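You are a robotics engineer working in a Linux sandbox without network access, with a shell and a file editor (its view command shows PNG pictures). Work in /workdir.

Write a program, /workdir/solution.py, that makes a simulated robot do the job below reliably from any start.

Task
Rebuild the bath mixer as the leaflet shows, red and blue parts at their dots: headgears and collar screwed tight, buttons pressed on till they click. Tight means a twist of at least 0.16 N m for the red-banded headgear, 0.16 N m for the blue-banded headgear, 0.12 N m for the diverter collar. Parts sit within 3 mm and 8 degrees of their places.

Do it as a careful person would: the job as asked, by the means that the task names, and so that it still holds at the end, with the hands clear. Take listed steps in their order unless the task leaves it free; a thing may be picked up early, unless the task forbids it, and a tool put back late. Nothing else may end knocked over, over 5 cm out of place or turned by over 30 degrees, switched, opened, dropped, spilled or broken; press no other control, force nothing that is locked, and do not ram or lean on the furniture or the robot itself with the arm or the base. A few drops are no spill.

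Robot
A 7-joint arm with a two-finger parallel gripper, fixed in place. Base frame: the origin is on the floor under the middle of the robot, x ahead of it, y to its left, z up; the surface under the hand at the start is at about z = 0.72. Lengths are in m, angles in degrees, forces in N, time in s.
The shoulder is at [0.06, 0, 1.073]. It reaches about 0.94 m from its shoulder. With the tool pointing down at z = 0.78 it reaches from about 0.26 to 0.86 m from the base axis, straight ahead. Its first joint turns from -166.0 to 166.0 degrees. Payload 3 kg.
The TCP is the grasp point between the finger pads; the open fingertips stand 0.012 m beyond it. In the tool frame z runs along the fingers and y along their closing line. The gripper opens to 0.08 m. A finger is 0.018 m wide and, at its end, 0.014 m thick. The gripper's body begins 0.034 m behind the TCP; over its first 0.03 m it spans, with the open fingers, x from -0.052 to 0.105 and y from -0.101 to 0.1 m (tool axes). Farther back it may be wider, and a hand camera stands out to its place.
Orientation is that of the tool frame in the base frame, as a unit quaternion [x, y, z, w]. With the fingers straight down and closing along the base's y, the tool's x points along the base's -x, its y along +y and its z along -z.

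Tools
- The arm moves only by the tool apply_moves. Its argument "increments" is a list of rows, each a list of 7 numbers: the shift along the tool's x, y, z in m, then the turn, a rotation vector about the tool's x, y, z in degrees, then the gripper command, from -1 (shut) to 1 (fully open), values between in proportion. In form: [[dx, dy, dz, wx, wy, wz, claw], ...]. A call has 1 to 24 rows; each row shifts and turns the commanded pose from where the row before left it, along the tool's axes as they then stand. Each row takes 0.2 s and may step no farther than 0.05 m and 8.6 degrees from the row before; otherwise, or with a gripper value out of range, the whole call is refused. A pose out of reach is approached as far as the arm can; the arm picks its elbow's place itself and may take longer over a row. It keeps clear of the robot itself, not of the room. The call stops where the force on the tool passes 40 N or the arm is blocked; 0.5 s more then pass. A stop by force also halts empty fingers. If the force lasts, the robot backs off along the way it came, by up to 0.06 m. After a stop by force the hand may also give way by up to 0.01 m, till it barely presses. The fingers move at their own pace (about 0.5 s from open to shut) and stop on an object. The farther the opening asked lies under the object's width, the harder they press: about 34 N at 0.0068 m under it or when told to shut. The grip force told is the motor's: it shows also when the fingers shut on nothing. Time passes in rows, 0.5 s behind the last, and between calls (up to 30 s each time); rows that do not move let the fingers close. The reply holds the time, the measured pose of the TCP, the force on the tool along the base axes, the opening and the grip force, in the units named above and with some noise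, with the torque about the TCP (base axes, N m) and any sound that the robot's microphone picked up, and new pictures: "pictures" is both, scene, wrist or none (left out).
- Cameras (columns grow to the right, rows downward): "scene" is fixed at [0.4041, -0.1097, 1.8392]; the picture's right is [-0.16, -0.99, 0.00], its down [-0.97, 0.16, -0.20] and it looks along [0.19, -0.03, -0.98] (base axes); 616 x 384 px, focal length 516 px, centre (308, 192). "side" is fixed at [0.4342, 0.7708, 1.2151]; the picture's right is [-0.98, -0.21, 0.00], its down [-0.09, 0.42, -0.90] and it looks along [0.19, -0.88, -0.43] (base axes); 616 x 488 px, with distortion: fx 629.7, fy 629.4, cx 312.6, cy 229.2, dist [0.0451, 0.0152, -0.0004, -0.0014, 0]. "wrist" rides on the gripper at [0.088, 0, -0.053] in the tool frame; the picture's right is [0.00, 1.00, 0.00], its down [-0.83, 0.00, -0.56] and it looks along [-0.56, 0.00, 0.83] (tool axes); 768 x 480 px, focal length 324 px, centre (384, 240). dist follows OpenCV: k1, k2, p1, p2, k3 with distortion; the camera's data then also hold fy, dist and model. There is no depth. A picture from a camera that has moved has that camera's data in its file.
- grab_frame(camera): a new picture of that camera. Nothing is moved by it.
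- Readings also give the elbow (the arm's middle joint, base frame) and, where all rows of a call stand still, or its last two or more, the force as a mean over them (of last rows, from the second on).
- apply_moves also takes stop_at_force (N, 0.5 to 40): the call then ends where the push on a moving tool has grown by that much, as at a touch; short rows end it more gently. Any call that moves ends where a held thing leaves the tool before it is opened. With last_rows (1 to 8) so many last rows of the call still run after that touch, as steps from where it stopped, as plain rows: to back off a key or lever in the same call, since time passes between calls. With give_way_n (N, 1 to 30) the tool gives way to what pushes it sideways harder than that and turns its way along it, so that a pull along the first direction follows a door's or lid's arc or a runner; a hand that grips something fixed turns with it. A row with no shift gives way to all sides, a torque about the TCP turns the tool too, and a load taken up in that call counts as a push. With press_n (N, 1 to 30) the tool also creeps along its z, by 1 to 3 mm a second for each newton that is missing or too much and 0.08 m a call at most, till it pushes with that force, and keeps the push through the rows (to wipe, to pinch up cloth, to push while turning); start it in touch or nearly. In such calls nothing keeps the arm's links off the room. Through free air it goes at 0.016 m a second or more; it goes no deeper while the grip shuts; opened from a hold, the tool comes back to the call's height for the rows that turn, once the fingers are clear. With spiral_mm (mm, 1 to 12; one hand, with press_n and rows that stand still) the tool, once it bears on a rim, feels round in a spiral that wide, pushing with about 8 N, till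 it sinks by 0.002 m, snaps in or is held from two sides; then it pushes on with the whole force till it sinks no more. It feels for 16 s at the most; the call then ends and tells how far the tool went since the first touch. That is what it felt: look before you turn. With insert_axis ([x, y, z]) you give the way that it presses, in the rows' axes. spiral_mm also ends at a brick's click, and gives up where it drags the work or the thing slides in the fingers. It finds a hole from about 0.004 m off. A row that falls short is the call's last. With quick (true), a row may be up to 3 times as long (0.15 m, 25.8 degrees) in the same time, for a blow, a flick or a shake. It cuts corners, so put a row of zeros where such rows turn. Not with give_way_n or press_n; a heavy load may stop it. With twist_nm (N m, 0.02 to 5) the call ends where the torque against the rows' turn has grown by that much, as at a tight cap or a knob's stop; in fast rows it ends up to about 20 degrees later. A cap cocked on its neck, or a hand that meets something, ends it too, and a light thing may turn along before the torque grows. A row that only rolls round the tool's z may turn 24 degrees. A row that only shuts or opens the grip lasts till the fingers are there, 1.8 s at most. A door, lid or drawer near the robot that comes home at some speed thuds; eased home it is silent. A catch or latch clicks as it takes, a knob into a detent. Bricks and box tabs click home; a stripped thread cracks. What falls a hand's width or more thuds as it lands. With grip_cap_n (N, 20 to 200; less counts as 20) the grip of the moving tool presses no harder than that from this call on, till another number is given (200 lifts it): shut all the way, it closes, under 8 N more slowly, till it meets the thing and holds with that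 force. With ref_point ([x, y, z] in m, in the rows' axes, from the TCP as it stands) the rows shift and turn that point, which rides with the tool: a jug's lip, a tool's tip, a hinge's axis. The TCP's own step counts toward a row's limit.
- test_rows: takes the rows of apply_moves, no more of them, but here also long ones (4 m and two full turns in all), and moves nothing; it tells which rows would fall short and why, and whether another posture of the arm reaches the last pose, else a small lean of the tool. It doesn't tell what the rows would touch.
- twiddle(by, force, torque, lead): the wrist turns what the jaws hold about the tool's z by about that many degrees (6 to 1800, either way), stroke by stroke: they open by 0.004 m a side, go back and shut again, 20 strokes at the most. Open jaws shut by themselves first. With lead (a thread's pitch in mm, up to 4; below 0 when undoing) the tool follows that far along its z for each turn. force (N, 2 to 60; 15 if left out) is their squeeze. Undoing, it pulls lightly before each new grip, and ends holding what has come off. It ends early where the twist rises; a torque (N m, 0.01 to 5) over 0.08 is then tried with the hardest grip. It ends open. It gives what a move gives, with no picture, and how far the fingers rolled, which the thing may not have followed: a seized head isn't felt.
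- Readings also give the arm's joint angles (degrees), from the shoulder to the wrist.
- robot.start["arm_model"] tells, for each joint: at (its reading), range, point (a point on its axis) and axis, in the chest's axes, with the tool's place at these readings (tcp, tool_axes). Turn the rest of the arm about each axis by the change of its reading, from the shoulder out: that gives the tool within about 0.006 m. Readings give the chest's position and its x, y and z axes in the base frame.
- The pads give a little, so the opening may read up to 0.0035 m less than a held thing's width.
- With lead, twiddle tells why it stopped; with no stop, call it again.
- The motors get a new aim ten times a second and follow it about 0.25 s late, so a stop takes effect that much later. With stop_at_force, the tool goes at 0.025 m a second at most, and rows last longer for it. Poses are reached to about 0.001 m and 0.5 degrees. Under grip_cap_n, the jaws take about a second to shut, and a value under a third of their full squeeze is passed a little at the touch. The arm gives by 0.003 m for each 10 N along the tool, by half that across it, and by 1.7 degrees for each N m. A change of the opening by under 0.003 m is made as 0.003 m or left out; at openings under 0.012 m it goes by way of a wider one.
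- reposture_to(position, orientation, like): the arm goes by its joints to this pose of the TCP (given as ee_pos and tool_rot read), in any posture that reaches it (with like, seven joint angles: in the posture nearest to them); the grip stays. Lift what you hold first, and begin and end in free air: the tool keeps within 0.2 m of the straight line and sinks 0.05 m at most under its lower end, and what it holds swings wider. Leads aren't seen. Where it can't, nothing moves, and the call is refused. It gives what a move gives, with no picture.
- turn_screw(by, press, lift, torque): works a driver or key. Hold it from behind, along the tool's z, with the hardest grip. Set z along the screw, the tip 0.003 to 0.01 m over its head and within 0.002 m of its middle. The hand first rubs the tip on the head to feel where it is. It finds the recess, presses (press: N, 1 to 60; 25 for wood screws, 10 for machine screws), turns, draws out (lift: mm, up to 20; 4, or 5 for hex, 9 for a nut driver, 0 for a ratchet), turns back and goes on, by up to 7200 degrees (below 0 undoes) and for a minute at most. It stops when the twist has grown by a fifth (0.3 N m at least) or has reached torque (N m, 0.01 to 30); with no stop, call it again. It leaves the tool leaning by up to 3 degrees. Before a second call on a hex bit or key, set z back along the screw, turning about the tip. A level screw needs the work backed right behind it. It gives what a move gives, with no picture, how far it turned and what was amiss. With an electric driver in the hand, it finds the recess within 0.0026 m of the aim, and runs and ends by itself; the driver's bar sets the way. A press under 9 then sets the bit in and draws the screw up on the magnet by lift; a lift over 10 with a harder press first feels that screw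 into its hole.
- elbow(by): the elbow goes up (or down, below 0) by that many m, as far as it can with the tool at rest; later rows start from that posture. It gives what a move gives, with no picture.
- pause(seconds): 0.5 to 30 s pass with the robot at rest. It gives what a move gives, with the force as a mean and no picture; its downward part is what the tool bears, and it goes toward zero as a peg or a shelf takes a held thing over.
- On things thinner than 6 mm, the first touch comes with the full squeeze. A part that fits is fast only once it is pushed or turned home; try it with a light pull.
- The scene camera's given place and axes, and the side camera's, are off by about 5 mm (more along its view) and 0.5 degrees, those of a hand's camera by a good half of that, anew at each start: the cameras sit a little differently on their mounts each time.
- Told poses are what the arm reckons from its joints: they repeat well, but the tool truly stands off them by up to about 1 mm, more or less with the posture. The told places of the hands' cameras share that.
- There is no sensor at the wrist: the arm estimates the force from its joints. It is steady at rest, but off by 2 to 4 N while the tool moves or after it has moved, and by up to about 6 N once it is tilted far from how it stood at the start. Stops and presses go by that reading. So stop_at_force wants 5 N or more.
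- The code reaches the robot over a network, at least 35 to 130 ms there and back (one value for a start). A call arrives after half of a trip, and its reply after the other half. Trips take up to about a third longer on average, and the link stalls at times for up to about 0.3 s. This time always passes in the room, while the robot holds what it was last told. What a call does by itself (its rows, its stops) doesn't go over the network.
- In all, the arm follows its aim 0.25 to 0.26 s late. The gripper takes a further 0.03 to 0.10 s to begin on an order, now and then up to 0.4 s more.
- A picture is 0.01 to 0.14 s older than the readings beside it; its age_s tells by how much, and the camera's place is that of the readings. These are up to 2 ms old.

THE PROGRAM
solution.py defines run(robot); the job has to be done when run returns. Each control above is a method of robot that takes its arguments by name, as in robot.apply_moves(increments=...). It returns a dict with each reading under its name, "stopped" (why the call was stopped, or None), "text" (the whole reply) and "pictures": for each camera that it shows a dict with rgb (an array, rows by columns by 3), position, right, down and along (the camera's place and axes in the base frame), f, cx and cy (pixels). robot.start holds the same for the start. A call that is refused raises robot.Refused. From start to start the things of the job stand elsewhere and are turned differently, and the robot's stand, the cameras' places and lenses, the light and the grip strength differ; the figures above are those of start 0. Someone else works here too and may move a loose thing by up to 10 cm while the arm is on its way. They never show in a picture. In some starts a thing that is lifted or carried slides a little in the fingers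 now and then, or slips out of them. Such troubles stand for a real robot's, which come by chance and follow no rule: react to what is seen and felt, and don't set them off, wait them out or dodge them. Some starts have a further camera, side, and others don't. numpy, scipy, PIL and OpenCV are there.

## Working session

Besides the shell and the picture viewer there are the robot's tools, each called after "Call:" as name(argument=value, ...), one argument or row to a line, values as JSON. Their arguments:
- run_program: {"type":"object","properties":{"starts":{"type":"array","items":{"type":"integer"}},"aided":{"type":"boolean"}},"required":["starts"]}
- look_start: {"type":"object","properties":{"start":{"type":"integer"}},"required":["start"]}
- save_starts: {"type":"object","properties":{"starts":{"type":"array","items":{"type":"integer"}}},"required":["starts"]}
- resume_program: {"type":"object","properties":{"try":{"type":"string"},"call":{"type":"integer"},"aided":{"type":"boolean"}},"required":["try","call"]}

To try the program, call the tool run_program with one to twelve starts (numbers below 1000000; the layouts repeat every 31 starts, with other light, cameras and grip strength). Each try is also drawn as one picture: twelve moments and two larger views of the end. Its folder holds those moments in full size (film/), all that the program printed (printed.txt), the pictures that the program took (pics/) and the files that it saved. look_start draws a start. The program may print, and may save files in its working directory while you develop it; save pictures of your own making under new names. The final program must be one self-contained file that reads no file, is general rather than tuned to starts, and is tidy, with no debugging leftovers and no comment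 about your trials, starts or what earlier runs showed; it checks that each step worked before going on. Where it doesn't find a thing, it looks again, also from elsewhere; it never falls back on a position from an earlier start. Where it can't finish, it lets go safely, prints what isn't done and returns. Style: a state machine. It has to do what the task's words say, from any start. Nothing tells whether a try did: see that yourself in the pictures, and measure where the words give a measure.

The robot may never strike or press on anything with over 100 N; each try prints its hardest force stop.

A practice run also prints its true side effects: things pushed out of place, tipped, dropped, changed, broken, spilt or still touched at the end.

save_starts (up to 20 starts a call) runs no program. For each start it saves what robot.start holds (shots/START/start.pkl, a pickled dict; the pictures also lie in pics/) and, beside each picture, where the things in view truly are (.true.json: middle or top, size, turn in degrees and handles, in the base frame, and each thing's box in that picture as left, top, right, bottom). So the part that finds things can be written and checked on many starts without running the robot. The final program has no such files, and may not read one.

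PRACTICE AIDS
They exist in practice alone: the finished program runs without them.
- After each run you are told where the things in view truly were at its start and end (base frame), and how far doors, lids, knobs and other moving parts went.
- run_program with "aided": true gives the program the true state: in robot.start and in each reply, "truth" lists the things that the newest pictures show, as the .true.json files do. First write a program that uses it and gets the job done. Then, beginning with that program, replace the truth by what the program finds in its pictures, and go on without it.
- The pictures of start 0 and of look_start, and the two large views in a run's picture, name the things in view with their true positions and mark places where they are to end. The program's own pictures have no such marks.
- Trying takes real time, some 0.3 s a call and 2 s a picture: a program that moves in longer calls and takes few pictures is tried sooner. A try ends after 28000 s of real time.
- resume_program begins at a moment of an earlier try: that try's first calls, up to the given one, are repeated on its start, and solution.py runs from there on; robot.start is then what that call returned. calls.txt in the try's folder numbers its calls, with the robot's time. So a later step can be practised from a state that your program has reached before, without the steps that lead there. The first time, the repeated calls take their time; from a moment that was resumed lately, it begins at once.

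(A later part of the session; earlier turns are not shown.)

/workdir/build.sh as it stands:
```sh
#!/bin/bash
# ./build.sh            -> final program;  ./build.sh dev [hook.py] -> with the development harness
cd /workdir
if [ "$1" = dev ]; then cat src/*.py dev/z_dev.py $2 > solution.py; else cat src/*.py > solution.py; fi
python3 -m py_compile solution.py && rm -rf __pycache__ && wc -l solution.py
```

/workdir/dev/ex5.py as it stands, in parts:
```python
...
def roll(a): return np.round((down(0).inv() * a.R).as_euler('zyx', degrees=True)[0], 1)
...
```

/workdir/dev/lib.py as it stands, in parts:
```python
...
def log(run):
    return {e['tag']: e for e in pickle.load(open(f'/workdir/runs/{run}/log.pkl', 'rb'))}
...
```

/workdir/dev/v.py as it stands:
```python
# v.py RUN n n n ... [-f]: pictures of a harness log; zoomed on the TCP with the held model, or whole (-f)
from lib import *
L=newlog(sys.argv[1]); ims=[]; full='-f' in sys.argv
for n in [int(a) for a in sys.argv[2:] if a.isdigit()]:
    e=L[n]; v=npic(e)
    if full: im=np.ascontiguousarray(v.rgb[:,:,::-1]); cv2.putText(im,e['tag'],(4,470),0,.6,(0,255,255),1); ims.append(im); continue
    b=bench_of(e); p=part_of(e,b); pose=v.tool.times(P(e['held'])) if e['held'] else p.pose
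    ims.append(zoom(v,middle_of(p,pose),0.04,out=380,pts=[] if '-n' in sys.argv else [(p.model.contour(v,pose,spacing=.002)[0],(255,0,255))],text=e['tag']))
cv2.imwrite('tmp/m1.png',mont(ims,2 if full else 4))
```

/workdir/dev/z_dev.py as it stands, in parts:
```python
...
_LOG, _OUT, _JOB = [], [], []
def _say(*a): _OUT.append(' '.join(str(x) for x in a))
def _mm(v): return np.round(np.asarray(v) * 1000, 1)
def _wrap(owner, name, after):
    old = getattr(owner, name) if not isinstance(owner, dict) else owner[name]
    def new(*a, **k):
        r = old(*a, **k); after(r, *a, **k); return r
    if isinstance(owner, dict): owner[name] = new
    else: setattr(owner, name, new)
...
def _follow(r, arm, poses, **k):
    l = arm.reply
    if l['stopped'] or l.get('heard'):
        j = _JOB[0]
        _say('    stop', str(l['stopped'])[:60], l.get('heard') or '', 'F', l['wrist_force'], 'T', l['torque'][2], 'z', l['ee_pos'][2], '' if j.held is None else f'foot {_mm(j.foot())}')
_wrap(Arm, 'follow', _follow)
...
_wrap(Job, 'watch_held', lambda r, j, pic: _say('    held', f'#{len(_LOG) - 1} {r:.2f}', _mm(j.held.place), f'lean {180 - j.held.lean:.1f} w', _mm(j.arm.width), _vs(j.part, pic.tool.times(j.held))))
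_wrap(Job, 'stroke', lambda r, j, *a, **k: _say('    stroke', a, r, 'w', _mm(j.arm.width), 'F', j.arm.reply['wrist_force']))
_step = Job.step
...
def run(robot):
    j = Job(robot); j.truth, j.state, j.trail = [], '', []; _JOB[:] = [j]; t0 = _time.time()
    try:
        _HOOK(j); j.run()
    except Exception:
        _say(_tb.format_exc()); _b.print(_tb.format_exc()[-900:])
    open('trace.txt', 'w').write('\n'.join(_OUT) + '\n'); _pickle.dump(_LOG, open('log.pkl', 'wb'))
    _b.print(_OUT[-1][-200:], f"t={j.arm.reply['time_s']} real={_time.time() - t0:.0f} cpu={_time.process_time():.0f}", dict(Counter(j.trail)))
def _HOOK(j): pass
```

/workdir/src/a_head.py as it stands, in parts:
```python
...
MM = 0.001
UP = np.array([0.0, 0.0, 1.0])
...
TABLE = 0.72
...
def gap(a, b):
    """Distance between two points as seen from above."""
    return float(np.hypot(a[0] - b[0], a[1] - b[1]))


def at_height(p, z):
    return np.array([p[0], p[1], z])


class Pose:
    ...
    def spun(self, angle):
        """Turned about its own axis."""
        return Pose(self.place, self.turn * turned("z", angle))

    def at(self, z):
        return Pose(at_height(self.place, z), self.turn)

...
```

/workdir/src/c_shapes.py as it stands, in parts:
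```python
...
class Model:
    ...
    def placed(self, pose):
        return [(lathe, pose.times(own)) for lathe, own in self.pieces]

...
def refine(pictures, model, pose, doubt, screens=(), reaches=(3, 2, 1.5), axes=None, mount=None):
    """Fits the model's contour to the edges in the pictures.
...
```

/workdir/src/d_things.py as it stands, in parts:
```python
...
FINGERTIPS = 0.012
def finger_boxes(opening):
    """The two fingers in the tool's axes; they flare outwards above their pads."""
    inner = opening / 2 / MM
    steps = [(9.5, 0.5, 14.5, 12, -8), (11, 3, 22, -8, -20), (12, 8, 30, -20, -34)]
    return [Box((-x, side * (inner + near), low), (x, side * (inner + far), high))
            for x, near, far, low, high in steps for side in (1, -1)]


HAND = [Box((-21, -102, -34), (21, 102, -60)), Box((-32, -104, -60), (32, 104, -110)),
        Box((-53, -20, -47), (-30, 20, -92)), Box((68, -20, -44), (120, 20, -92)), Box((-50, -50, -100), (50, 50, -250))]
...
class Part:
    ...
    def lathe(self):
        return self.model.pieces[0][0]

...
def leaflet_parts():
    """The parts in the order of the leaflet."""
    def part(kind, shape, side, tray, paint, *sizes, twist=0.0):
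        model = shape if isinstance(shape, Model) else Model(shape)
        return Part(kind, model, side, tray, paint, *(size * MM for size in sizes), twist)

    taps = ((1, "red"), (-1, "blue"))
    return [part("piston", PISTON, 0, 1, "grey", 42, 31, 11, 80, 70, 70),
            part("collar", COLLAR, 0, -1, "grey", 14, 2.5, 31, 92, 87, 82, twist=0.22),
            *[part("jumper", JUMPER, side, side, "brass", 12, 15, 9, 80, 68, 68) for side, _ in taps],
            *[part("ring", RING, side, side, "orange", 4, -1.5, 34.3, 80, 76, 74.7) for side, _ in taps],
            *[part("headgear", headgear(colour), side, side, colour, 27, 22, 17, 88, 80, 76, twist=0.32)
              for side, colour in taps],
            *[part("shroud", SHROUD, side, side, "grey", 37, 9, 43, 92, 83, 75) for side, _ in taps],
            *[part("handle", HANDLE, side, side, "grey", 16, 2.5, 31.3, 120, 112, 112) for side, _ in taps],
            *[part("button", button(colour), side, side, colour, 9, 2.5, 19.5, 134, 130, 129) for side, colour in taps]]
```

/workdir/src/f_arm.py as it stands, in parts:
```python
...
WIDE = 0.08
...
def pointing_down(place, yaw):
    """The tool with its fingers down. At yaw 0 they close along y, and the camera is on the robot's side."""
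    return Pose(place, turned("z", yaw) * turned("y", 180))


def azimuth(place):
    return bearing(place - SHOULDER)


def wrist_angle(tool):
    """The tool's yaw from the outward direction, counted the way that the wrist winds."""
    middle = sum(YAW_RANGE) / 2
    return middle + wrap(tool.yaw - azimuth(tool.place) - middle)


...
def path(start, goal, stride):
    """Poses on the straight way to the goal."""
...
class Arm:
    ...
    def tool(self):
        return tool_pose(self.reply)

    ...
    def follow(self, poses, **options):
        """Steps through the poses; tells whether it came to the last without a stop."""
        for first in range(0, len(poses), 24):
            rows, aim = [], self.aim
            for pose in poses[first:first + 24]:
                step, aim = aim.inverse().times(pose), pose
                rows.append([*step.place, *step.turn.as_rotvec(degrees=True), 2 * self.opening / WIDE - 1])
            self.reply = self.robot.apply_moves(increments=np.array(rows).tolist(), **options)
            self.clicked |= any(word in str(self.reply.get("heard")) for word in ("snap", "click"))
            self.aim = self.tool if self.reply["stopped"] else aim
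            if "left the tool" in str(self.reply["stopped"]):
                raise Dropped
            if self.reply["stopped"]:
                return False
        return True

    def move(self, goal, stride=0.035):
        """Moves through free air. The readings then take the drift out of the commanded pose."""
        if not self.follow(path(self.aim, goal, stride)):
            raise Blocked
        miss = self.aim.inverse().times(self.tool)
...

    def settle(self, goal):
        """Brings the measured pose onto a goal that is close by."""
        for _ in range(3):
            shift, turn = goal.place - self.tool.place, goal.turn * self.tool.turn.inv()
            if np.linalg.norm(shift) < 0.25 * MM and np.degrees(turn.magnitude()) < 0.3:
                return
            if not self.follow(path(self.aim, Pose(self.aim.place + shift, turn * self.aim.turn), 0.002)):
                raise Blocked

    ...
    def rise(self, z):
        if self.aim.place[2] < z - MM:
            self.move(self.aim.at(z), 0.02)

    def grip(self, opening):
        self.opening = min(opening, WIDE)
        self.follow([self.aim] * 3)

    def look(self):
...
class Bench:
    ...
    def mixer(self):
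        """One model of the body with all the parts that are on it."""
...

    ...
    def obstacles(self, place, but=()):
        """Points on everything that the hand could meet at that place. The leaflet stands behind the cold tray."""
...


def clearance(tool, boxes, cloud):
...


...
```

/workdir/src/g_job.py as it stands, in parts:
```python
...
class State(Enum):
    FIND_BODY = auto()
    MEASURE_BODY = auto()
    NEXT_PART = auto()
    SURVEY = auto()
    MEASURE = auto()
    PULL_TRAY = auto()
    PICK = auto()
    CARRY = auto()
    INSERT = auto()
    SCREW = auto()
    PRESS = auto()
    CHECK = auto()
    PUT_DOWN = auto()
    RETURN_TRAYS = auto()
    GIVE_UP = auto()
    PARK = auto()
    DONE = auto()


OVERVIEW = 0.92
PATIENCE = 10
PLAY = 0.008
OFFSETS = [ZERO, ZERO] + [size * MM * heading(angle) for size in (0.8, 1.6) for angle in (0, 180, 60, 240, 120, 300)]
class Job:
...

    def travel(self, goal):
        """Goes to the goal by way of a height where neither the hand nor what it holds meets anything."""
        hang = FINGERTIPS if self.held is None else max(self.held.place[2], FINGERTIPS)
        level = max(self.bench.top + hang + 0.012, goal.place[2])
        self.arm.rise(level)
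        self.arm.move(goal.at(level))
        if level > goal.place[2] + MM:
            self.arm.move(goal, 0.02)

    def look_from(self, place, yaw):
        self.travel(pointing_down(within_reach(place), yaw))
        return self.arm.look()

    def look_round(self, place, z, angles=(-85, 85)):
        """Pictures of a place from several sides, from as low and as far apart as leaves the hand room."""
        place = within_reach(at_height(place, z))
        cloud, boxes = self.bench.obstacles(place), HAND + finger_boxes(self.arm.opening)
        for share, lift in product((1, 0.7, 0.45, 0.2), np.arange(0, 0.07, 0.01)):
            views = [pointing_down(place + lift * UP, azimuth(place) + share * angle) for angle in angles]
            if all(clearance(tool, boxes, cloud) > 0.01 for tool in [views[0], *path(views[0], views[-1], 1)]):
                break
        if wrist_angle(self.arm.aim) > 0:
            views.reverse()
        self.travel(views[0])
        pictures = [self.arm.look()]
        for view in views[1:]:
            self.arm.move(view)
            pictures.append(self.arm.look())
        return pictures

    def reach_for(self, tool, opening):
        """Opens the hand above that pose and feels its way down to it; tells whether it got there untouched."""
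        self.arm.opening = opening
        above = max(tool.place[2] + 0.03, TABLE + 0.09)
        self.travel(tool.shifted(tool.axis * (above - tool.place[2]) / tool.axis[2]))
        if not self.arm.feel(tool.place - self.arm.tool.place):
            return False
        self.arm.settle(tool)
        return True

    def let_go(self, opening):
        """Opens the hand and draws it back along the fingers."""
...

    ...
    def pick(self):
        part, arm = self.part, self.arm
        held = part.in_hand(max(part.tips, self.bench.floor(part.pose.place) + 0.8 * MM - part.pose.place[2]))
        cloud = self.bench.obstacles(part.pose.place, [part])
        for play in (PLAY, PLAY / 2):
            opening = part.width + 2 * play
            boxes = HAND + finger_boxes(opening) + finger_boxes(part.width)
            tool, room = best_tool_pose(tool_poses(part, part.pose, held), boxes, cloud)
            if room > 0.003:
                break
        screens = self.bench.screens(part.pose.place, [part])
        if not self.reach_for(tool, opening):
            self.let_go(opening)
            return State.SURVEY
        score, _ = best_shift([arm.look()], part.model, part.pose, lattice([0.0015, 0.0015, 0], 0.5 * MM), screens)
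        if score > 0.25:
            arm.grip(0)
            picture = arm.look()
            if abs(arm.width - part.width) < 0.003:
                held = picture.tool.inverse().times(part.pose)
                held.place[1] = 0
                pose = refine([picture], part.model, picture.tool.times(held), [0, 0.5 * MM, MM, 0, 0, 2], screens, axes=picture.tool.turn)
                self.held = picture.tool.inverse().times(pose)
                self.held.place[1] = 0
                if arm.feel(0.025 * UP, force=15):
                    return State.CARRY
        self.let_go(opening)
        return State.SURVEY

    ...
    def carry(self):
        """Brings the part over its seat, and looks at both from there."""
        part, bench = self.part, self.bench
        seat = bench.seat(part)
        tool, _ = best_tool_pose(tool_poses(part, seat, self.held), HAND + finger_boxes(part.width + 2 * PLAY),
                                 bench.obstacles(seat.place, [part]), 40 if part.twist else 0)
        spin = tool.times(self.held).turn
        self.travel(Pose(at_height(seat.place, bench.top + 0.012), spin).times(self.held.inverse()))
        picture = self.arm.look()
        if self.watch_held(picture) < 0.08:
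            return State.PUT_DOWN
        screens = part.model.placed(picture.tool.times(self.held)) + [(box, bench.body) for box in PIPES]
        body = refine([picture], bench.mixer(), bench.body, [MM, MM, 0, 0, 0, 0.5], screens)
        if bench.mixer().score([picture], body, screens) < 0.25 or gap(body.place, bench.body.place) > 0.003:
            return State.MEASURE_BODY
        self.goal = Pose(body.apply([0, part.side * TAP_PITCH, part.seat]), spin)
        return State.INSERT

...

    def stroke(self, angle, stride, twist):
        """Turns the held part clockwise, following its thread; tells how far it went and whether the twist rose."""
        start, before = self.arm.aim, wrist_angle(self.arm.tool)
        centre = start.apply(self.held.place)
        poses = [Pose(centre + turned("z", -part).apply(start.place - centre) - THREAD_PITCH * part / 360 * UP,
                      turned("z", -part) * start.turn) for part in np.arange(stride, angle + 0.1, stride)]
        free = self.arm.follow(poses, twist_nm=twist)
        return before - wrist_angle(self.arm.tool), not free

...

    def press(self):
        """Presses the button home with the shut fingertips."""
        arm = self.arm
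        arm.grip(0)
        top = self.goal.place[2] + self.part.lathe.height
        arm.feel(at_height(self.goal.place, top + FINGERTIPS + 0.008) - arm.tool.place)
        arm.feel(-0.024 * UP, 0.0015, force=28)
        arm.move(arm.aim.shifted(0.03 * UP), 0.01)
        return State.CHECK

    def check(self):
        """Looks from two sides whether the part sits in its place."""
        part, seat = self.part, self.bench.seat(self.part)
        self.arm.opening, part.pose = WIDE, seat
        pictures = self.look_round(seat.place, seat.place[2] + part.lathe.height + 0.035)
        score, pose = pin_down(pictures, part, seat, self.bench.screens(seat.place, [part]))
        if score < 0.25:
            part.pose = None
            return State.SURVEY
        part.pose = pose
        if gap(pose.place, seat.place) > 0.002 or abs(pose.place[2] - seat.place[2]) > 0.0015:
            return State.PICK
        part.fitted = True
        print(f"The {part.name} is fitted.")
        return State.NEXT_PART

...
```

```bash
cd /workdir
python3 - <<'E'
p='/workdir/src/g_job.py'; s=open(p).read()
def cut(s,a,b,new):
    i=s.index(a); j=s.index(b,i); return s[:i]+new+s[j:]
s=cut(s,'    def travel(','    def look_from(','''    def travel(self, goal):
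        """Goes to the goal by way of a height where neither the hand nor what it holds meets anything."""
        arm = self.arm
        if self.held is None and gap(arm.aim.place, goal.place) < 0.01 and arm.aim.place[2] > CLEAR:
            if self.has_room(path(arm.aim, goal, 0.02)):
                return arm.move(goal)
        hang = FINGERTIPS if self.held is None else max(self.held.place[2], FINGERTIPS)
        level = max(self.bench.top + hang + 0.012, goal.place[2])
        arm.rise(level)
        arm.move(goal.at(level))
        if level > goal.place[2] + MM:
            arm.move(goal, 0.02)

    def has_room(self, tools):
        cloud, boxes = self.bench.obstacles(tools[0].place), HAND + finger_boxes(self.arm.opening)
        return all(clearance(tool, boxes, cloud) > 0.01 for tool in tools)

''')
s=cut(s,'''        cloud, boxes = self.bench.obstacles(place), HAND''','''        if wrist_angle(self.arm.aim) > 0''','''        for share, lift in product((1, 0.7, 0.45, 0.2), np.arange(0, 0.07, 0.01)):
            views = [pointing_down(place + lift * UP, azimuth(place) + share * angle) for angle in angles]
            if self.has_room([views[0], *path(views[0], views[-1], 1)]):
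                break
''')
s=s.replace('''            self.arm.move(view)
''','''            self.arm.roll(wrist_angle(view) - wrist_angle(self.arm.aim))
''')
s=s.replace("above = max(tool.place[2] + 0.03, TABLE + 0.09)","above = max(tool.place[2] + 0.03, CLEAR + 0.005)")
s=s.replace("OVERVIEW = 0.92\n","OVERVIEW = 0.92\nCLEAR = 0.805\n")
s=s.replace('''                held.place[1] = 0
                pose =''','''                held.place[:2] *= [part.kind != "handle", 0]
                pose =''')
s=cut(s,'    def stroke(','    def press(','''    def take_at(self, foot, tips, wrist):
        """Lets go of the screwed part, turns the wrist to that angle and takes the part again."""
        arm = self.arm
        arm.grip(2 * self.part.lathe.radius + 0.008)
        arm.roll(wrist - wrist_angle(arm.aim))
        place = at_height(self.goal.place, self.bench.body.place[2] + foot + tips + FINGERTIPS)
        arm.settle(pointing_down(place, arm.tool.yaw))
        arm.grip(0)

    def screw(self):
        """Runs the part down its thread to just short of its seat."""
        part, self.held = self.part, None
        for foot in np.linspace(part.rest, part.seat, 6)[:5]:
            self.take_at(foot - 0.3 * MM, part.tips, 100)
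            self.arm.roll(-200)
        return State.TIGHTEN

    def tighten(self):
        """Turns on slowly, a headgear by its hexagon, till the twist has stopped two strokes in a row."""
        part, arm = self.part, self.arm
        stops = 0
        for _ in range(16):
            wrist = wrist_angle(arm.aim)
            self.take_at(part.seat, 0.016 if part.kind == "headgear" else part.tips, wrist + 120 * (wrist < -30))
            free = arm.follow([arm.aim.spun(angle) for angle in np.linspace(0, 24 if stops else 60, 25)[1:]], twist_nm=part.twist)
            stops = 0 if free else stops + 1
            if stops == 2:
                break
        self.let_go(2 * part.lathe.radius + 0.008)
        return State.CHECK if stops == 2 else State.GIVE_UP

''')
s=s.replace("    SCREW = auto()\n","    SCREW = auto()\n    TIGHTEN = auto()\n")
s=s.replace('''        part, seat = self.part, self.bench.seat(self.part)
        self.arm.opening, part.pose = WIDE, seat
        pictures = self.look_round(seat.place, seat.place[2] + part.lathe.height + 0.035)
''','''        part, bench = self.part, self.bench
        self.arm.opening, part.pose = WIDE, bench.seat(part)
        pictures = self.look_round(part.pose.place, part.pose.place[2] + part.lathe.height + 0.035)
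        bench.body = refine(pictures, bench.mixer(), bench.body, [MM, MM, 0, 0, 0, 0.3], part.model.placed(part.pose))
        seat = bench.seat(part)
''')
open(p,'w').write(s)

p='/workdir/src/f_arm.py'; s=open(p).read()
s=s.replace("increments=np.array(rows).tolist()","increments=np.round(rows, 7).tolist()")
s=s.replace('''    def settle(self, goal):''','''    def roll(self, angle):
        """Turns the tool about its own axis; anticlockwise, seen from above, for an angle above 0."""
        shares = np.linspace(0, 1, int(abs(angle) / 20) + 2)[1:]
        if not self.follow([self.aim.spun(-share * angle) for share in shares]):
            raise Blocked

    def settle(self, goal):''')
s=s.replace("        self.follow([self.aim] * 3)\n","        self.follow([self.aim] * 2)\n")
open(p,'w').write(s)
p='/workdir/src/d_things.py'; s=open(p).read()
s=s.replace("twist=0.22","twist=0.2").replace("twist=0.32","twist=0.38")
open(p,'w').write(s)

p='/workdir/dev/z_dev.py'; s=open(p).read()
s=cut(s,"_wrap(Job, 'stroke'","_step = ","""_wrap(Job, 'take_at', lambda r, j, *a, **k: _say('    take', f'wrist {wrist_angle(j.arm.tool):.0f} w', _mm(j.arm.width), 'F', j.arm.reply['wrist_force']))
_wrap(Arm, 'settle', lambda r, arm, goal: _SET.append(goal.place - arm.tool.place))
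_SET = []
""")
s=s.replace("'z', l['ee_pos'][2],","f'wrist {wrist_angle(arm.tool):.0f} w', _mm(arm.width), 'z', l['ee_pos'][2],").replace("str(l['stopped'])[:60]","str(l['stopped'])[8:42]")
s=s.replace("    open('trace.txt'","    _say('settle rms', _mm(np.sqrt(np.mean(np.square(_SET), 0))) if _SET else '', '|', _OUT[-1][-200:])\n    open('trace.txt'")
s=s.replace("dict(Counter(j.trail)))","' '.join(f'{k}:{n}' for k, n in Counter(j.trail).items() if n != 14 and k not in ('FIND_BODY', 'NEXT_PART', 'PARK')))")
open(p,'w').write(s)
E
./build.sh dev
```

```text
1340 solution.py
```

Call:
run_program(
  starts=[3,4,5,9,13,17,22,28],
  aided=true,
)

```text
start 3: the program ran to its end; ended at 162 s after 132 calls; force stops 0; side effects: none; picture: runs/019_start3/film.png
truly, at the start (base frame, m): bath mixer body middle [0.614, -0.027, 0.766], turned -90.0 degrees; tap jumper middle [0.58, 0.32, 0.737], turned -90.0 degrees; fibre sealing ring middle [0.58, 0.2, 0.734], turned -90.0 degrees; bell shroud middle [0.65, 0.2, 0.742], turned -90.0 degrees; crosshead handle middle [0.708, 0.318, 0.732], turned -45.0 degrees; tap jumper middle [0.58, -0.26, 0.737], turned -90.0 degrees; fibre sealing ring middle [0.58, -0.38, 0.734], turned -90.0 degrees; bell shroud middle [0.65, -0.38, 0.742], turned -90.0 degrees; crosshead handle middle [0.708, -0.262, 0.732], turned -45.0 degrees; diverter piston middle [0.716, 0.188, 0.747], turned -90.0 degrees; red-banded headgear middle [0.64, 0.32, 0.754], turned -90.0 degrees; red tap button middle [0.714, 0.248, 0.73], turned -90.0 degrees; blue-banded headgear middle [0.64, -0.26, 0.754], turned -90.0 degrees; blue tap button middle [0.714, -0.332, 0.73], turned -90.0 degrees; diverter collar middle [0.716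, -0.392, 0.731], turned -90.0 degrees; hot tap tray middle [0.648, 0.26, 0.728], turned -90.0 degrees
truly, at the end (base frame, m): bath mixer body middle [0.614, -0.027, 0.766], turned -90.0 degrees; tap jumper middle [0.58, 0.32, 0.737], turned -90.0 degrees; fibre sealing ring middle [0.58, 0.2, 0.734], turned -90.0 degrees; bell shroud middle [0.65, 0.2, 0.742], turned -90.0 degrees; crosshead handle middle [0.708, 0.318, 0.732], turned -45.0 degrees; tap jumper middle [0.58, -0.26, 0.737], turned -90.0 degrees; fibre sealing ring middle [0.58, -0.38, 0.734], turned -90.0 degrees; bell shroud middle [0.65, -0.38, 0.742], turned -90.0 degrees; crosshead handle middle [0.708, -0.262, 0.732], turned -45.0 degrees; diverter piston middle [0.646, -0.025, 0.825], turned -98.0 degrees; red-banded headgear middle [0.64, 0.32, 0.754], turned -90.0 degrees; red tap button middle [0.714, 0.248, 0.73], turned -90.0 degrees; blue-banded headgear middle [0.64, -0.26, 0.754], turned -90.0 degrees; blue tap button middle [0.714, -0.332, 0.73], turned -90.0 degrees; diverter collar middle [0.716, -0.392, 0.731], turned -90.0 degrees; tile sponge middle [1.0, 0.01, 0.997]
 | >>> Not done: diverter piston, diverter collar, hot jumper, cold jumper, hot ring, cold ring, hot headgear, cold headgear, hot shroud, cold shroud, hot handle, cold handle, hot button, cold button. t=162.1 real=184 cpu=5 MEASURE_BODY:1 SURVEY:1 MEASURE:1 PICK:2 CARRY:2 INSERT:2 CHECK:1 PUT_DOWN:1 GIVE_UP:1

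start 4: the program ran to its end; ended at 1141 s after 718 calls; force stops 0; side effects: none; picture: runs/019_start4/film.png
truly, at the start (base frame, m): bath mixer body middle [0.427, 0.505, 0.766], turned -46.0 degrees; tap jumper middle [0.149, 0.742, 0.737], turned -45.0 degrees; fibre sealing ring middle [0.233, 0.658, 0.734], turned -45.0 degrees; bell shroud middle [0.263, 0.723, 0.742], turned 138.0 degrees; crosshead handle middle [0.241, 0.832, 0.732], turned 0.0 degrees; tap jumper middle [0.559, 0.332, 0.737], turned -45.0 degrees; fibre sealing ring middle [0.644, 0.247, 0.734], turned -45.0 degrees; bell shroud middle [0.693, 0.297, 0.742], turned -45.0 degrees; crosshead handle middle [0.651, 0.421, 0.732], turned 0.0 degrees; diverter piston middle [0.338, 0.745, 0.747], turned -45.0 degrees; red-banded headgear middle [0.191, 0.785, 0.754], turned -45.0 degrees; red tap button middle [0.312, 0.769, 0.73], turned -97.0 degrees; blue-banded headgear middle [0.601, 0.375, 0.754], turned -45.0 degrees; blue tap button middle [0.704, 0.376, 0.73], turned -45.0 degrees; diverter collar middle [0.748, 0.335, 0.731], turned -45.0 degrees
truly, at the end (base frame, m): bath mixer body middle [0.427, 0.504, 0.766], turned -46.0 degrees; tap jumper middle [0.387, 0.59, 0.802], turned -71.0 degrees; fibre sealing ring middle [0.387, 0.591, 0.797], turned -21.0 degrees; bell shroud middle [0.386, 0.591, 0.813], turned 122.0 degrees; crosshead handle middle [0.386, 0.591, 0.84], turned 46.0 degrees; tap jumper middle [0.511, 0.461, 0.802], turned -33.0 degrees; fibre sealing ring middle [0.512, 0.461, 0.797], turned 39.0 degrees; bell shroud middle [0.511, 0.461, 0.813], turned -31.0 degrees; crosshead handle middle [0.512, 0.46, 0.84], turned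 44.0 degrees; diverter piston middle [0.449, 0.526, 0.814], turned -62.0 degrees; red-banded headgear middle [0.387, 0.59, 0.826], turned -34.0 degrees; red tap button middle [0.387, 0.59, 0.855], turned -96.0 degrees; blue-banded headgear middle [0.511, 0.461, 0.826], turned 17.0 degrees; blue tap button middle [0.511, 0.46, 0.854], turned 8.0 degrees; diverter collar middle [0.449, 0.526, 0.809], turned 35.0 degrees; cold tap tray middle [0.649, 0.338, 0.728], turned -45.0 degrees
settle rms [0.5 0.4 0.5] | >>> The mixer is rebuilt. t=1141.4 real=1189 cpu=45 MEASURE_BODY:1 SURVEY:16 MEASURE:16 PULL_TRAY:1 PICK:15 SCREW:3 TIGHTEN:3 PRESS:1 RETURN_TRAYS:2

start 5: the program ran to its end; ended at 413 s after 297 calls; force stops 0; side effects: none; picture: runs/019_start5/film.png
truly, at the start (base frame, m): bath mixer body middle [0.489, 0.5, 0.766], turned -43.0 degrees; tap jumper middle [0.182, 0.713, 0.737], turned -48.0 degrees; fibre sealing ring middle [0.263, 0.624, 0.734], turned -48.0 degrees; bell shroud middle [0.315, 0.671, 0.742], turned -48.0 degrees; crosshead handle middle [0.278, 0.798, 0.732], turned -3.0 degrees; tap jumper middle [0.594, 0.297, 0.737], turned -45.0 degrees; fibre sealing ring middle [0.679, 0.212, 0.734], turned -45.0 degrees; bell shroud middle [0.728, 0.261, 0.742], turned -45.0 degrees; crosshead handle middle [0.686, 0.386, 0.732], turned 0.0 degrees; diverter piston middle [0.372, 0.707, 0.747], turned -48.0 degrees; red-banded headgear middle [0.227, 0.753, 0.754], turned -48.0 degrees; red tap button middle [0.33, 0.75, 0.73], turned -48.0 degrees; blue-banded headgear middle [0.636, 0.339, 0.754], turned -45.0 degrees; blue tap button middle [0.74, 0.341, 0.73], turned -45.0 degrees; diverter collar middle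 [0.784, 0.3, 0.731], turned -45.0 degrees; hot tap tray middle [0.273, 0.714, 0.728], turned -48.0 degrees
truly, at the end (base frame, m): bath mixer body middle [0.489, 0.5, 0.766], turned -43.0 degrees; tap jumper middle [0.445, 0.584, 0.802], turned -71.0 degrees; fibre sealing ring middle [0.443, 0.584, 0.797], turned -11.0 degrees; bell shroud middle [0.315, 0.671, 0.742], turned -48.0 degrees; crosshead handle middle [0.278, 0.798, 0.732], turned -3.0 degrees; tap jumper middle [0.576, 0.46, 0.802], turned -28.0 degrees; fibre sealing ring middle [0.679, 0.212, 0.734], turned -45.0 degrees; bell shroud middle [0.728, 0.261, 0.742], turned -45.0 degrees; crosshead handle middle [0.686, 0.386, 0.732], turned 0.0 degrees; diverter piston middle [0.51, 0.522, 0.813], turned -71.0 degrees; red-banded headgear middle [0.227, 0.753, 0.754], turned -48.0 degrees; red tap button middle [0.33, 0.75, 0.73], turned -48.0 degrees; blue-banded headgear middle [0.636, 0.339, 0.754], turned -45.0 degrees; blue tap button middle [0.74, 0.341, 0.73], turned -45.0 degrees; diverter collar middle [0.51, 0.522, 0.809], turned 22.0 degrees; hot tap tray middle [0.273, 0.714, 0.728], turned -48.0 degrees
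settle rms [0.4 0.4 0.5] | >>> Not done: hot ring, cold ring, hot headgear, cold headgear, hot shroud, cold shroud, hot handle, cold handle, hot button, cold button. t=413.1 real=419 cpu=22 MEASURE_BODY:1 SURVEY:5 MEASURE:5 PICK:5 CARRY:5 INSERT:5 CHECK:4 SCREW:1 TIGHTEN:1 PUT_DOWN:1 GIVE_UP:1

start 9: the program ran to its end; ended at 425 s after 300 calls; force stops 0; side effects: none; picture: runs/019_start9/film.png
truly, at the start (base frame, m): bath mixer body middle [0.626, -0.031, 0.766], turned -97.0 degrees; tap jumper middle [0.58, 0.32, 0.737], turned -90.0 degrees; fibre sealing ring middle [0.58, 0.2, 0.734], turned -90.0 degrees; bell shroud middle [0.658, 0.228, 0.742], turned 24.0 degrees; crosshead handle middle [0.708, 0.318, 0.732], turned -45.0 degrees; tap jumper middle [0.58, -0.26, 0.737], turned -90.0 degrees; fibre sealing ring middle [0.58, -0.38, 0.734], turned -90.0 degrees; bell shroud middle [0.65, -0.38, 0.742], turned -90.0 degrees; crosshead handle middle [0.708, -0.262, 0.732], turned -45.0 degrees; diverter piston middle [0.716, 0.188, 0.747], turned -90.0 degrees; red-banded headgear middle [0.64, 0.32, 0.754], turned -90.0 degrees; red tap button middle [0.742, 0.232, 0.73], turned -155.0 degrees; blue-banded headgear middle [0.64, -0.26, 0.754], turned -90.0 degrees; blue tap button middle [0.727, -0.336, 0.73], turned 13.0 degrees; diverter collar middle [0.716, -0.392, 0.731], turned -90.0 degrees; cold tap tray middle [0.648, -0.32, 0.728], turned -90.0 degrees
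truly, at the end (base frame, m): bath mixer body middle [0.626, -0.031, 0.766], turned -97.0 degrees; tap jumper middle [0.667, 0.054, 0.802], turned -117.0 degrees; fibre sealing ring middle [0.668, 0.054, 0.797], turned -43.0 degrees; bell shroud middle [0.658, 0.228, 0.742], turned 24.0 degrees; crosshead handle middle [0.708, 0.318, 0.732], turned -45.0 degrees; tap jumper middle [0.645, -0.124, 0.802], turned -63.0 degrees; fibre sealing ring middle [0.58, -0.38, 0.734], turned -90.0 degrees; bell shroud middle [0.65, -0.38, 0.742], turned -90.0 degrees; crosshead handle middle [0.708, -0.262, 0.732], turned -45.0 degrees; diverter piston middle [0.657, -0.035, 0.813], turned -117.0 degrees; red-banded headgear middle [0.64, 0.32, 0.754], turned -90.0 degrees; red tap button middle [0.742, 0.232, 0.73], turned -155.0 degrees; blue-banded headgear middle [0.64, -0.26, 0.754], turned -90.0 degrees; blue tap button middle [0.727, -0.336, 0.73], turned 13.0 degrees; diverter collar middle [0.657, -0.035, 0.809], turned -52.0 degrees; hot tap tray middle [0.648, 0.26, 0.728], turned -90.0 degrees
settle rms [0.4 0.5 0.5] | >>> Not done: hot ring, cold ring, hot headgear, cold headgear, hot shroud, cold shroud, hot handle, cold handle, hot button, cold button. t=425.1 real=446 cpu=15 MEASURE_BODY:1 SURVEY:5 MEASURE:5 PICK:5 CARRY:5 INSERT:5 CHECK:4 SCREW:1 TIGHTEN:1 PUT_DOWN:1 GIVE_UP:1

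start 13: the program ran to its end; ended at 142 s after 106 calls; force stops 0; side effects: none; picture: runs/019_start13/film.png
truly, at the start (base frame, m): bath mixer body middle [0.504, 0.478, 0.766], turned -41.0 degrees; tap jumper middle [0.219, 0.672, 0.737], turned -45.0 degrees; fibre sealing ring middle [0.304, 0.587, 0.734], turned -45.0 degrees; bell shroud middle [0.343, 0.655, 0.742], turned -77.0 degrees; crosshead handle middle [0.311, 0.761, 0.732], turned 0.0 degrees; tap jumper middle [0.629, 0.261, 0.737], turned -45.0 degrees; fibre sealing ring middle [0.714, 0.177, 0.734], turned -45.0 degrees; bell shroud middle [0.764, 0.226, 0.742], turned -45.0 degrees; crosshead handle middle [0.721, 0.351, 0.732], turned 0.0 degrees; diverter piston middle [0.409, 0.674, 0.747], turned -45.0 degrees; red-banded headgear middle [0.262, 0.714, 0.754], turned -45.0 degrees; red tap button middle [0.371, 0.708, 0.73], turned 22.0 degrees; blue-banded headgear middle [0.672, 0.304, 0.754], turned -45.0 degrees; blue tap button middle [0.781, 0.312, 0.73], turned 143.0 degrees; diverter collar middle [0.819, 0.264, 0.731], turned -45.0 degrees
truly, at the end (base frame, m): bath mixer body middle [0.504, 0.478, 0.766], turned -41.0 degrees; tap jumper middle [0.219, 0.672, 0.737], turned -45.0 degrees; fibre sealing ring middle [0.304, 0.587, 0.734], turned -45.0 degrees; bell shroud middle [0.343, 0.655, 0.742], turned -77.0 degrees; crosshead handle middle [0.311, 0.761, 0.732], turned 0.0 degrees; tap jumper middle [0.629, 0.261, 0.737], turned -45.0 degrees; fibre sealing ring middle [0.714, 0.177, 0.734], turned -45.0 degrees; bell shroud middle [0.764, 0.226, 0.742], turned -45.0 degrees; crosshead handle middle [0.721, 0.351, 0.732], turned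 0.0 degrees; diverter piston middle [0.521, 0.506, 0.828], turned -44.0 degrees; red-banded headgear middle [0.262, 0.714, 0.754], turned -45.0 degrees; red tap button middle [0.371, 0.708, 0.73], turned 22.0 degrees; blue-banded headgear middle [0.672, 0.304, 0.754], turned -45.0 degrees; blue tap button middle [0.781, 0.312, 0.73], turned 143.0 degrees; diverter collar middle [0.819, 0.264, 0.731], turned -45.0 degrees; tile sponge middle [0.735, 0.749, 0.997]
 | >>> Not done: diverter piston, diverter collar, hot jumper, cold jumper, hot ring, cold ring, hot headgear, cold headgear, hot shroud, cold shroud, hot handle, cold handle, hot button, cold button. t=141.8 real=162 cpu=4 MEASURE_BODY:1 SURVEY:1 MEASURE:1 PICK:1 CARRY:1 INSERT:1 PUT_DOWN:1 GIVE_UP:1

start 17: the program ran to its end; ended at 1168 s after 730 calls; force stops 0; side effects: none; picture: runs/019_start17/film.png
truly, at the start (base frame, m): bath mixer body middle [0.704, -0.075, 0.766], turned -91.0 degrees; tap jumper middle [0.68, 0.27, 0.737], turned -90.0 degrees; fibre sealing ring middle [0.68, 0.15, 0.734], turned -90.0 degrees; bell shroud middle [0.732, 0.19, 0.742], turned 90.0 degrees; crosshead handle middle [0.808, 0.268, 0.732], turned -45.0 degrees; tap jumper middle [0.68, -0.31, 0.737], turned -90.0 degrees; fibre sealing ring middle [0.68, -0.43, 0.734], turned -90.0 degrees; bell shroud middle [0.708, -0.37, 0.742], turned -164.0 degrees; crosshead handle middle [0.808, -0.312, 0.732], turned -45.0 degrees; diverter piston middle [0.816, 0.138, 0.747], turned -90.0 degrees; red-banded headgear middle [0.74, 0.27, 0.754], turned -90.0 degrees; red tap button middle [0.837, 0.181, 0.73], turned 135.0 degrees; blue-banded headgear middle [0.74, -0.31, 0.754],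 turned -90.0 degrees; blue tap button middle [0.814, -0.382, 0.73], turned -90.0 degrees; diverter collar middle [0.816, -0.442, 0.731], turned -90.0 degrees; hot tap tray middle [0.748, 0.21, 0.728], turned -90.0 degrees
truly, at the end (base frame, m): bath mixer body middle [0.703, -0.076, 0.766], turned -91.0 degrees; tap jumper middle [0.736, 0.013, 0.802], turned -111.0 degrees; fibre sealing ring middle [0.736, 0.014, 0.797], turned -42.0 degrees; bell shroud middle [0.736, 0.013, 0.813], turned 68.0 degrees; crosshead handle middle [0.736, 0.013, 0.84], turned -2.0 degrees; tap jumper middle [0.731, -0.167, 0.802], turned -71.0 degrees; fibre sealing ring middle [0.731, -0.167, 0.797], turned -172.0 degrees; bell shroud middle [0.731, -0.167, 0.813], turned -136.0 degrees; crosshead handle middle [0.731, -0.167, 0.84], turned -94.0 degrees; diverter piston middle [0.733, -0.077, 0.814], turned -112.0 degrees; red-banded headgear middle [0.736, 0.013, 0.826], turned -82.0 degrees; red tap button middle [0.736, 0.013, 0.855], turned 173.0 degrees; blue-banded headgear middle [0.731, -0.166, 0.826], turned -40.0 degrees; blue tap button middle [0.731, -0.166, 0.855], turned -100.0 degrees; diverter collar middle [0.733, -0.076, 0.809], turned 46.0 degrees; cold tap tray middle [0.745, -0.37, 0.728], turned -90.0 degrees
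settle rms [0.5 0.5 0.5] | >>> The mixer is rebuilt. t=1168.3 real=1212 cpu=45 MEASURE_BODY:1 SURVEY:16 MEASURE:16 PULL_TRAY:2 SCREW:3 TIGHTEN:3 PRESS:2 RETURN_TRAYS:3

start 22: the program ran to its end; ended at 134 s after 107 calls; force stops 0; side effects: none; picture: runs/019_start22/film.png
truly, at the start (base frame, m): bath mixer body middle [0.609, -0.048, 0.766], turned -90.0 degrees; tap jumper middle [0.58, 0.32, 0.737], turned -90.0 degrees; fibre sealing ring middle [0.58, 0.2, 0.734], turned -90.0 degrees; bell shroud middle [0.65, 0.2, 0.742], turned -90.0 degrees; crosshead handle middle [0.708, 0.318, 0.732], turned -45.0 degrees; tap jumper middle [0.58, -0.26, 0.737], turned -90.0 degrees; fibre sealing ring middle [0.58, -0.38, 0.734], turned -90.0 degrees; bell shroud middle [0.656, -0.348, 0.742], turned 67.0 degrees; crosshead handle middle [0.708, -0.262, 0.732], turned -45.0 degrees; diverter piston middle [0.716, 0.188, 0.747], turned -90.0 degrees; red-banded headgear middle [0.64, 0.32, 0.754], turned -90.0 degrees; red tap button middle [0.714, 0.248, 0.73], turned -90.0 degrees; blue-banded headgear middle [0.64, -0.26, 0.754], turned -90.0 degrees; blue tap button middle [0.714, -0.332, 0.73], turned -90.0 degrees; diverter collar middle [0.716, -0.392, 0.731], turned -90.0 degrees
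truly, at the end (base frame, m): bath mixer body middle [0.609, -0.048, 0.766], turned -90.0 degrees; tap jumper middle [0.58, 0.32, 0.737], turned -90.0 degrees; fibre sealing ring middle [0.58, 0.2, 0.734], turned -90.0 degrees; bell shroud middle [0.65, 0.2, 0.742], turned -90.0 degrees; crosshead handle middle [0.708, 0.318, 0.732], turned -45.0 degrees; tap jumper middle [0.58, -0.26, 0.737], turned -90.0 degrees; fibre sealing ring middle [0.58, -0.38, 0.734], turned -90.0 degrees; bell shroud middle [0.656, -0.348, 0.742], turned 67.0 degrees; crosshead handle middle [0.708, -0.262, 0.732], turned -45.0 degrees; diverter piston middle [0.638, -0.044, 0.829], turned -109.0 degrees; red-banded headgear middle [0.64, 0.32, 0.754], turned -90.0 degrees; red tap button middle [0.714, 0.248, 0.73], turned -90.0 degrees; blue-banded headgear middle [0.64, -0.26, 0.754], turned -90.0 degrees; blue tap button middle [0.714, -0.332, 0.73], turned -90.0 degrees; diverter collar middle [0.716, -0.392, 0.731], turned -90.0 degrees; cold tap tray middle [0.648, -0.32, 0.728], turned -90.0 degrees
 | >>> Not done: diverter piston, diverter collar, hot jumper, cold jumper, hot ring, cold ring, hot headgear, cold headgear, hot shroud, cold shroud, hot handle, cold handle, hot button, cold button. t=133.7 real=150 cpu=4 MEASURE_BODY:1 SURVEY:1 MEASURE:1 PICK:1 CARRY:1 INSERT:1 PUT_DOWN:1 GIVE_UP:1

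start 28: the program ran to its end; ended at 1052 s after 684 calls; force stops 1, the hardest at 40 N; side effects: none; picture: runs/019_start28/film.png
truly, at the start (base frame, m): bath mixer body middle [0.652, -0.018, 0.766], turned -91.0 degrees; tap jumper middle [0.58, 0.32, 0.737], turned -90.0 degrees; fibre sealing ring middle [0.58, 0.2, 0.734], turned -90.0 degrees; bell shroud middle [0.65, 0.2, 0.742], turned -90.0 degrees; crosshead handle middle [0.708, 0.318, 0.732], turned -45.0 degrees; tap jumper middle [0.58, -0.26, 0.737], turned -90.0 degrees; fibre sealing ring middle [0.58, -0.38, 0.734], turned -90.0 degrees; bell shroud middle [0.65, -0.38, 0.742], turned -90.0 degrees; crosshead handle middle [0.708, -0.262, 0.732], turned -45.0 degrees; diverter piston middle [0.716, 0.188, 0.747], turned -90.0 degrees; red-banded headgear middle [0.64, 0.32, 0.754], turned -90.0 degrees; red tap button middle [0.714, 0.248, 0.73], turned -90.0 degrees; blue-banded headgear middle [0.64, -0.26, 0.754], turned -90.0 degrees; blue tap button middle [0.714, -0.332, 0.73], turned -90.0 degrees; diverter collar middle [0.716, -0.392, 0.731], turned -90.0 degrees; hot tap tray middle [0.648, 0.26, 0.728], turned -90.0 degrees
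truly, at the end (base frame, m): bath mixer body middle [0.653, -0.018, 0.766], turned -91.0 degrees; tap jumper middle [0.685, 0.072, 0.802], turned -111.0 degrees; fibre sealing ring middle [0.685, 0.071, 0.797], turned -47.0 degrees; bell shroud middle [0.685, 0.072, 0.813], turned -101.0 degrees; crosshead handle middle [0.685, 0.071, 0.84], turned 0.0 degrees; tap jumper middle [0.682, -0.109, 0.802], turned -68.0 degrees; fibre sealing ring middle [0.682, -0.108, 0.797], turned -129.0 degrees; bell shroud middle [0.682, -0.108, 0.813], turned -71.0 degrees; crosshead handle middle [0.682, -0.108, 0.84], turned -91.0 degrees; diverter piston middle [0.683, -0.019, 0.814], turned -110.0 degrees; red-banded headgear middle [0.685, 0.071, 0.826], turned -79.0 degrees; red tap button middle [0.685, 0.071, 0.856], turned -71.0 degrees; blue-banded headgear middle [0.682, -0.109, 0.826], turned -57.0 degrees; blue tap button middle [0.682, -0.109, 0.856], turned -112.0 degrees; diverter collar middle [0.683, -0.019, 0.809], turned -32.0 degrees; cold tap tray middle [0.648, -0.32, 0.728], turned -90.0 degrees
settle rms [0.5 0.5 0.5] | >>> The mixer is rebuilt. t=1051.8 real=1107 cpu=46 MEASURE_BODY:1 SURVEY:15 MEASURE:15 PICK:15 SCREW:3 TIGHTEN:3 RETURN_TRAYS:1
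```

```bash
cd /workdir; for s in 3 13 22; do echo == $s; cut -c1-150 runs/019_start$s/trace.txt | head -34; done
```

```text
== 3
FIND_BODY  t 0.0
MEASURE_BODY  t 2.9
    body [644.3 -27.7 720. ] -0.2 mount [-0.5 -0.2  2.8  2.1 -4.7  5.5]
NEXT_PART  t 25.2
SURVEY diverter piston t 25.2
MEASURE diverter piston t 31.0
    pin #12 0.76 moved [ 1.   0.1 -0. ] z 4.0 lean 0.0 yaw 0.0 err [-0.5 -0.4 -0. ] tilt 0 yaw -90.0
PICK diverter piston t 39.7
    tool wrist 4 room 24.8
    gripped [ 0.4  0.  43.3] w 11.1 g 27.9
CARRY diverter piston t 52.7
    tool wrist 3 room 10.2
    held #15 0.41 [ 0.4  0.  43.3] lean 0.5 w 11.1 err [-1.   0.4 -0. ] tilt 1 yaw -110.0
    goal-seat [-0.1 -0.1 -0. ] F [1.7, -0.2, 1.1]
INSERT diverter piston t 56.8
    held #16 0.30 [ 0.4  0.  43.3] lean 0.5 w 11.1 err [-0.9  0.5  0.1] tilt 1 yaw -110.0
    stop in row 15: the force on the tool c  F [0.7, -0.2, -2.5] T 0.01 wrist 3 w 11.1 z 0.8371 foot 73.8
    goal-seat [ 0.  -0.3 -0. ] F [0.0, -0.5, 0.6]
CHECK diverter piston t 69.3
    pin #18 0.69 moved [ 0.8 -0.1  3.9] z 73.9 lean 0.0 yaw 0.0 err [ 0.1 -0.8 -0.1] tilt 1 yaw -110.0
PICK diverter piston t 76.1
    tool wrist 3 room 13.2
    gripped [ 0.3  0.  43.8] w 11.1 g 28.0
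CARRY diverter piston t 88.4
    tool wrist 2 room 10.7
    held #21 0.27 [ 0.3  0.  43.8] lean 0.5 w 11.1 err [-0.6  0.6 -0.6] tilt 1 yaw -110.0
    goal-seat [ 0.2 -0.2 -0. ] F [0.6, 0.3, 0.4]
INSERT diverter piston t 90.8
    held #22 0.45 [ 0.3  0.  43.8] lean 0.5 w 11.1 err [-0.9  0.4 -0.4] tilt 1 yaw -110.0
    stop in row 11: the force on the tool c  F [0.4, 0.1, 0.7] T 0.14 wrist 2 w 11.1 z 0.8445 foot 80.7
    stop in row 6: the force on the tool ch  F [1.6, 0.2, -0.1] T 0.22 wrist 3 w 11.1 z 0.8448 foot 81.0
    stop in row 6: the force on the tool ch  F [2.7, 0.8, -1.7] T 0.22 wrist 2 w 11.1 z 0.8446 foot 80.8
    stop in row 6: the force on the tool ch  F [1.3, 0.5, 0.4] T -0.05 wrist 2 w 11.2 z 0.8445 foot 80.7
    stop in row 7: the force on the tool ch  F [2.2, 0.3, -2.1] T 0.22 wrist 2 w 11.2 z 0.8439 foot 80.1
== 13
FIND_BODY  t 0.0
MEASURE_BODY  t 14.1
    body [523.9 501.5 720.3] 49.1 mount [ 1.7 -0.1  3.1 -2.4  0.8 -1.4]
NEXT_PART  t 38.5
SURVEY diverter piston t 38.5
MEASURE diverter piston t 44.3
    pin #14 0.77 moved [0.5 0.4 0. ] z 4.0 lean 0.0 yaw 0.0 err [0.  0.9 0. ] tilt 0 yaw -45.0
PICK diverter piston t 52.9
    tool wrist -3 room 23.5
    gripped [ 0.1  0.  43.1] w 11.2 g 40.3
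CARRY diverter piston t 65.5
    tool wrist 2 room 10.0
    held #17 0.60 [ 0.1  0.  43.1] lean 0.3 w 11.2 err [-0.1  0.5  0.5] tilt 1 yaw -56.0
    goal-seat [0.  0.2 0. ] F [-0.1, 0.6, -2.9]
INSERT diverter piston t 69.7
    held #18 0.46 [ 0.1  0.  43.1] lean 0.3 w 11.2 err [ 0.6 -0.1  0.7] tilt 1 yaw -56.0
    stop in row 9: the force on the tool ch  F [0.7, 0.6, -0.6] T 0.24 wrist 2 w 11.2 z 0.8493 foot 85.9
    stop in row 7: the force on the tool ch  F [-0.3, -0.6, -1.6] T 0.24 wrist 2 w 11.2 z 0.8492 foot 85.8
    stop in row 6: the force on the tool ch  F [0.5, 1.1, -1.4] T 0.23 wrist 2 w 11.2 z 0.849 foot 85.6
    stop in row 6: the force on the tool ch  F [1.2, -0.4, -0.1] T 0.23 wrist 2 w 11.2 z 0.849 foot 85.6
    stop in row 7: the force on the tool ch  F [3.0, 0.1, -2.7] T 0.16 wrist 2 w 11.2 z 0.849 foot 85.6
    stop in row 6: the force on the tool ch  F [2.1, -0.1, -1.5] T 0.17 wrist 2 w 11.2 z 0.8494 foot 86.0
    stop in row 7: the force on the tool ch  F [3.1, 0.5, -3.0] T 0.25 wrist 2 w 11.2 z 0.8489 foot 85.5
    stop in row 6: the force on the tool ch  F [0.6, 0.1, -1.4] T 0.24 wrist 2 w 11.2 z 0.8493 foot 85.9
    stop in row 6: the force on the tool ch  F [1.6, 0.9, -1.1] T 0.28 wrist 2 w 11.2 z 0.849 foot 85.6
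    stop in row 6: the force on the tool ch  F [1.8, 0.3, -0.9] T 0.25 wrist 2 w 11.2 z 0.8491 foot 85.7
    stop in row 6: the force on the tool ch  F [0.1, -1.1, -2.2] T 0.31 wrist 2 w 11.2 z 0.8488 foot 85.4
    stop in row 6: the force on the tool ch  F [-0.4, 0.0, -1.5] T 0.19 wrist 2 w 11.2 z 0.8491 foot 85.7
    stop in row 6: the force on the tool ch  F [0.1, -1.4, -2.4] T 0.16 wrist 2 w 11.2 z 0.8495 foot 86.1
    stop in row 6: the force on the tool ch  F [-1.6, 1.3, -3.5] T 0.17 wrist 2 w 11.2 z 0.8493 foot 85.9
    goal-seat [ 0.3 -0.1  0. ] F [0.3, 0.4, -4.8]
PUT_DOWN diverter piston t 137.6
GIVE_UP diverter piston t 137.6
PARK diverter piston t 140.4
== 22
FIND_BODY  t 0.0
MEASURE_BODY  t 8.0
    body [639.7 -48.8 719.5] -0.3 mount [-0.2 -0.2 -5.6 -4.8 -2.6 -2.2]
NEXT_PART  t 32.1
SURVEY diverter piston t 32.1
MEASURE diverter piston t 37.8
    pin #13 0.76 moved [ 1.5 -0.2 -0.6] z 3.4 lean 0.0 yaw 0.0 err [ 0.5 -0.2 -0.6] tilt 0 yaw -90.0
PICK diverter piston t 46.3
    tool wrist 4 room 24.5
    gripped [-0.4  0.  43.1] w 11.2 g 32.3
CARRY diverter piston t 59.0
    tool wrist 5 room 10.0
    held #16 0.52 [-0.4  0.  43.1] lean 0.2 w 11.2 err [ 0.9 -0.7  0.2] tilt 1 yaw -110.0
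    goal-seat [0.  0.1 0. ] F [-0.4, 1.3, -0.8]
INSERT diverter piston t 63.4
    held #17 0.53 [-0.4  0.  43.1] lean 0.2 w 11.2 err [ 0.9 -0.6 -0.1] tilt 1 yaw -110.0
    stop in row 9: the force on the tool ch  F [0.0, 0.7, 0.6] T 0.18 wrist 5 w 11.2 z 0.848 foot 85.4
    stop in row 7: the force on the tool ch  F [-0.6, 0.7, -0.7] T 0.07 wrist 5 w 11.2 z 0.8439 foot 81.3
    stop in row 6: the force on the tool ch  F [-1.7, 1.2, -0.4] T -0.04 wrist 5 w 11.2 z 0.8439 foot 81.3
    stop in row 7: the force on the tool ch  F [-1.3, 0.8, -2.8] T 0.06 wrist 5 w 11.2 z 0.8419 foot 79.3
    stop in row 7: the force on the tool ch  F [1.8, 0.0, -3.8] T -0.03 wrist 5 w 10.9 z 0.8429 foot 80.3
    stop in row 6: the force on the tool ch  F [-0.9, 1.5, -0.9] T 0.05 wrist 5 w 11.2 z 0.8432 foot 80.6
    stop in row 7: the force on the tool ch  F [0.2, -0.5, -0.7] T 0.11 wrist 5 w 11.2 z 0.842 foot 79.4
    stop in row 6: the force on the tool ch  F [-0.9, 0.6, -1.3] T -0.05 wrist 5 w 11.2 z 0.8437 foot 81.1
    stop in row 6: the force on the tool ch  F [-0.5, 0.5, -1.8] T 0.17 wrist 5 w 11.2 z 0.8445 foot 81.9
    stop in row 6: the force on the tool ch  F [1.0, 1.1, -0.3] T 0.06 wrist 5 w 11.2 z 0.8433 foot 80.7
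    stop in row 5: the force on the tool ch  F [-0.3, 0.1, -0.8] T 0.05 wrist 5 w 11.2 z 0.8446 foot 82.0
    stop in row 6: the force on the tool ch  F [0.7, 3.4, -1.0] T 0.07 wrist 5 w 11.2 z 0.8449 foot 82.3
    stop in row 6: the force on the tool ch  F [-1.7, -0.5, 0.0] T 0.09 wrist 5 w 11.2 z 0.8445 foot 81.9
    stop in row 5: the force on the tool ch  F [0.4, 2.1, -1.5] T 0.04 wrist 5 w 11.2 z 0.8464 foot 83.8
    goal-seat [ 0.5 -0.1  0. ] F [-1.2, 0.1, -2.5]
PUT_DOWN diverter piston t 129.8
GIVE_UP diverter piston t 129.8
PARK diverter piston t 132.5
```

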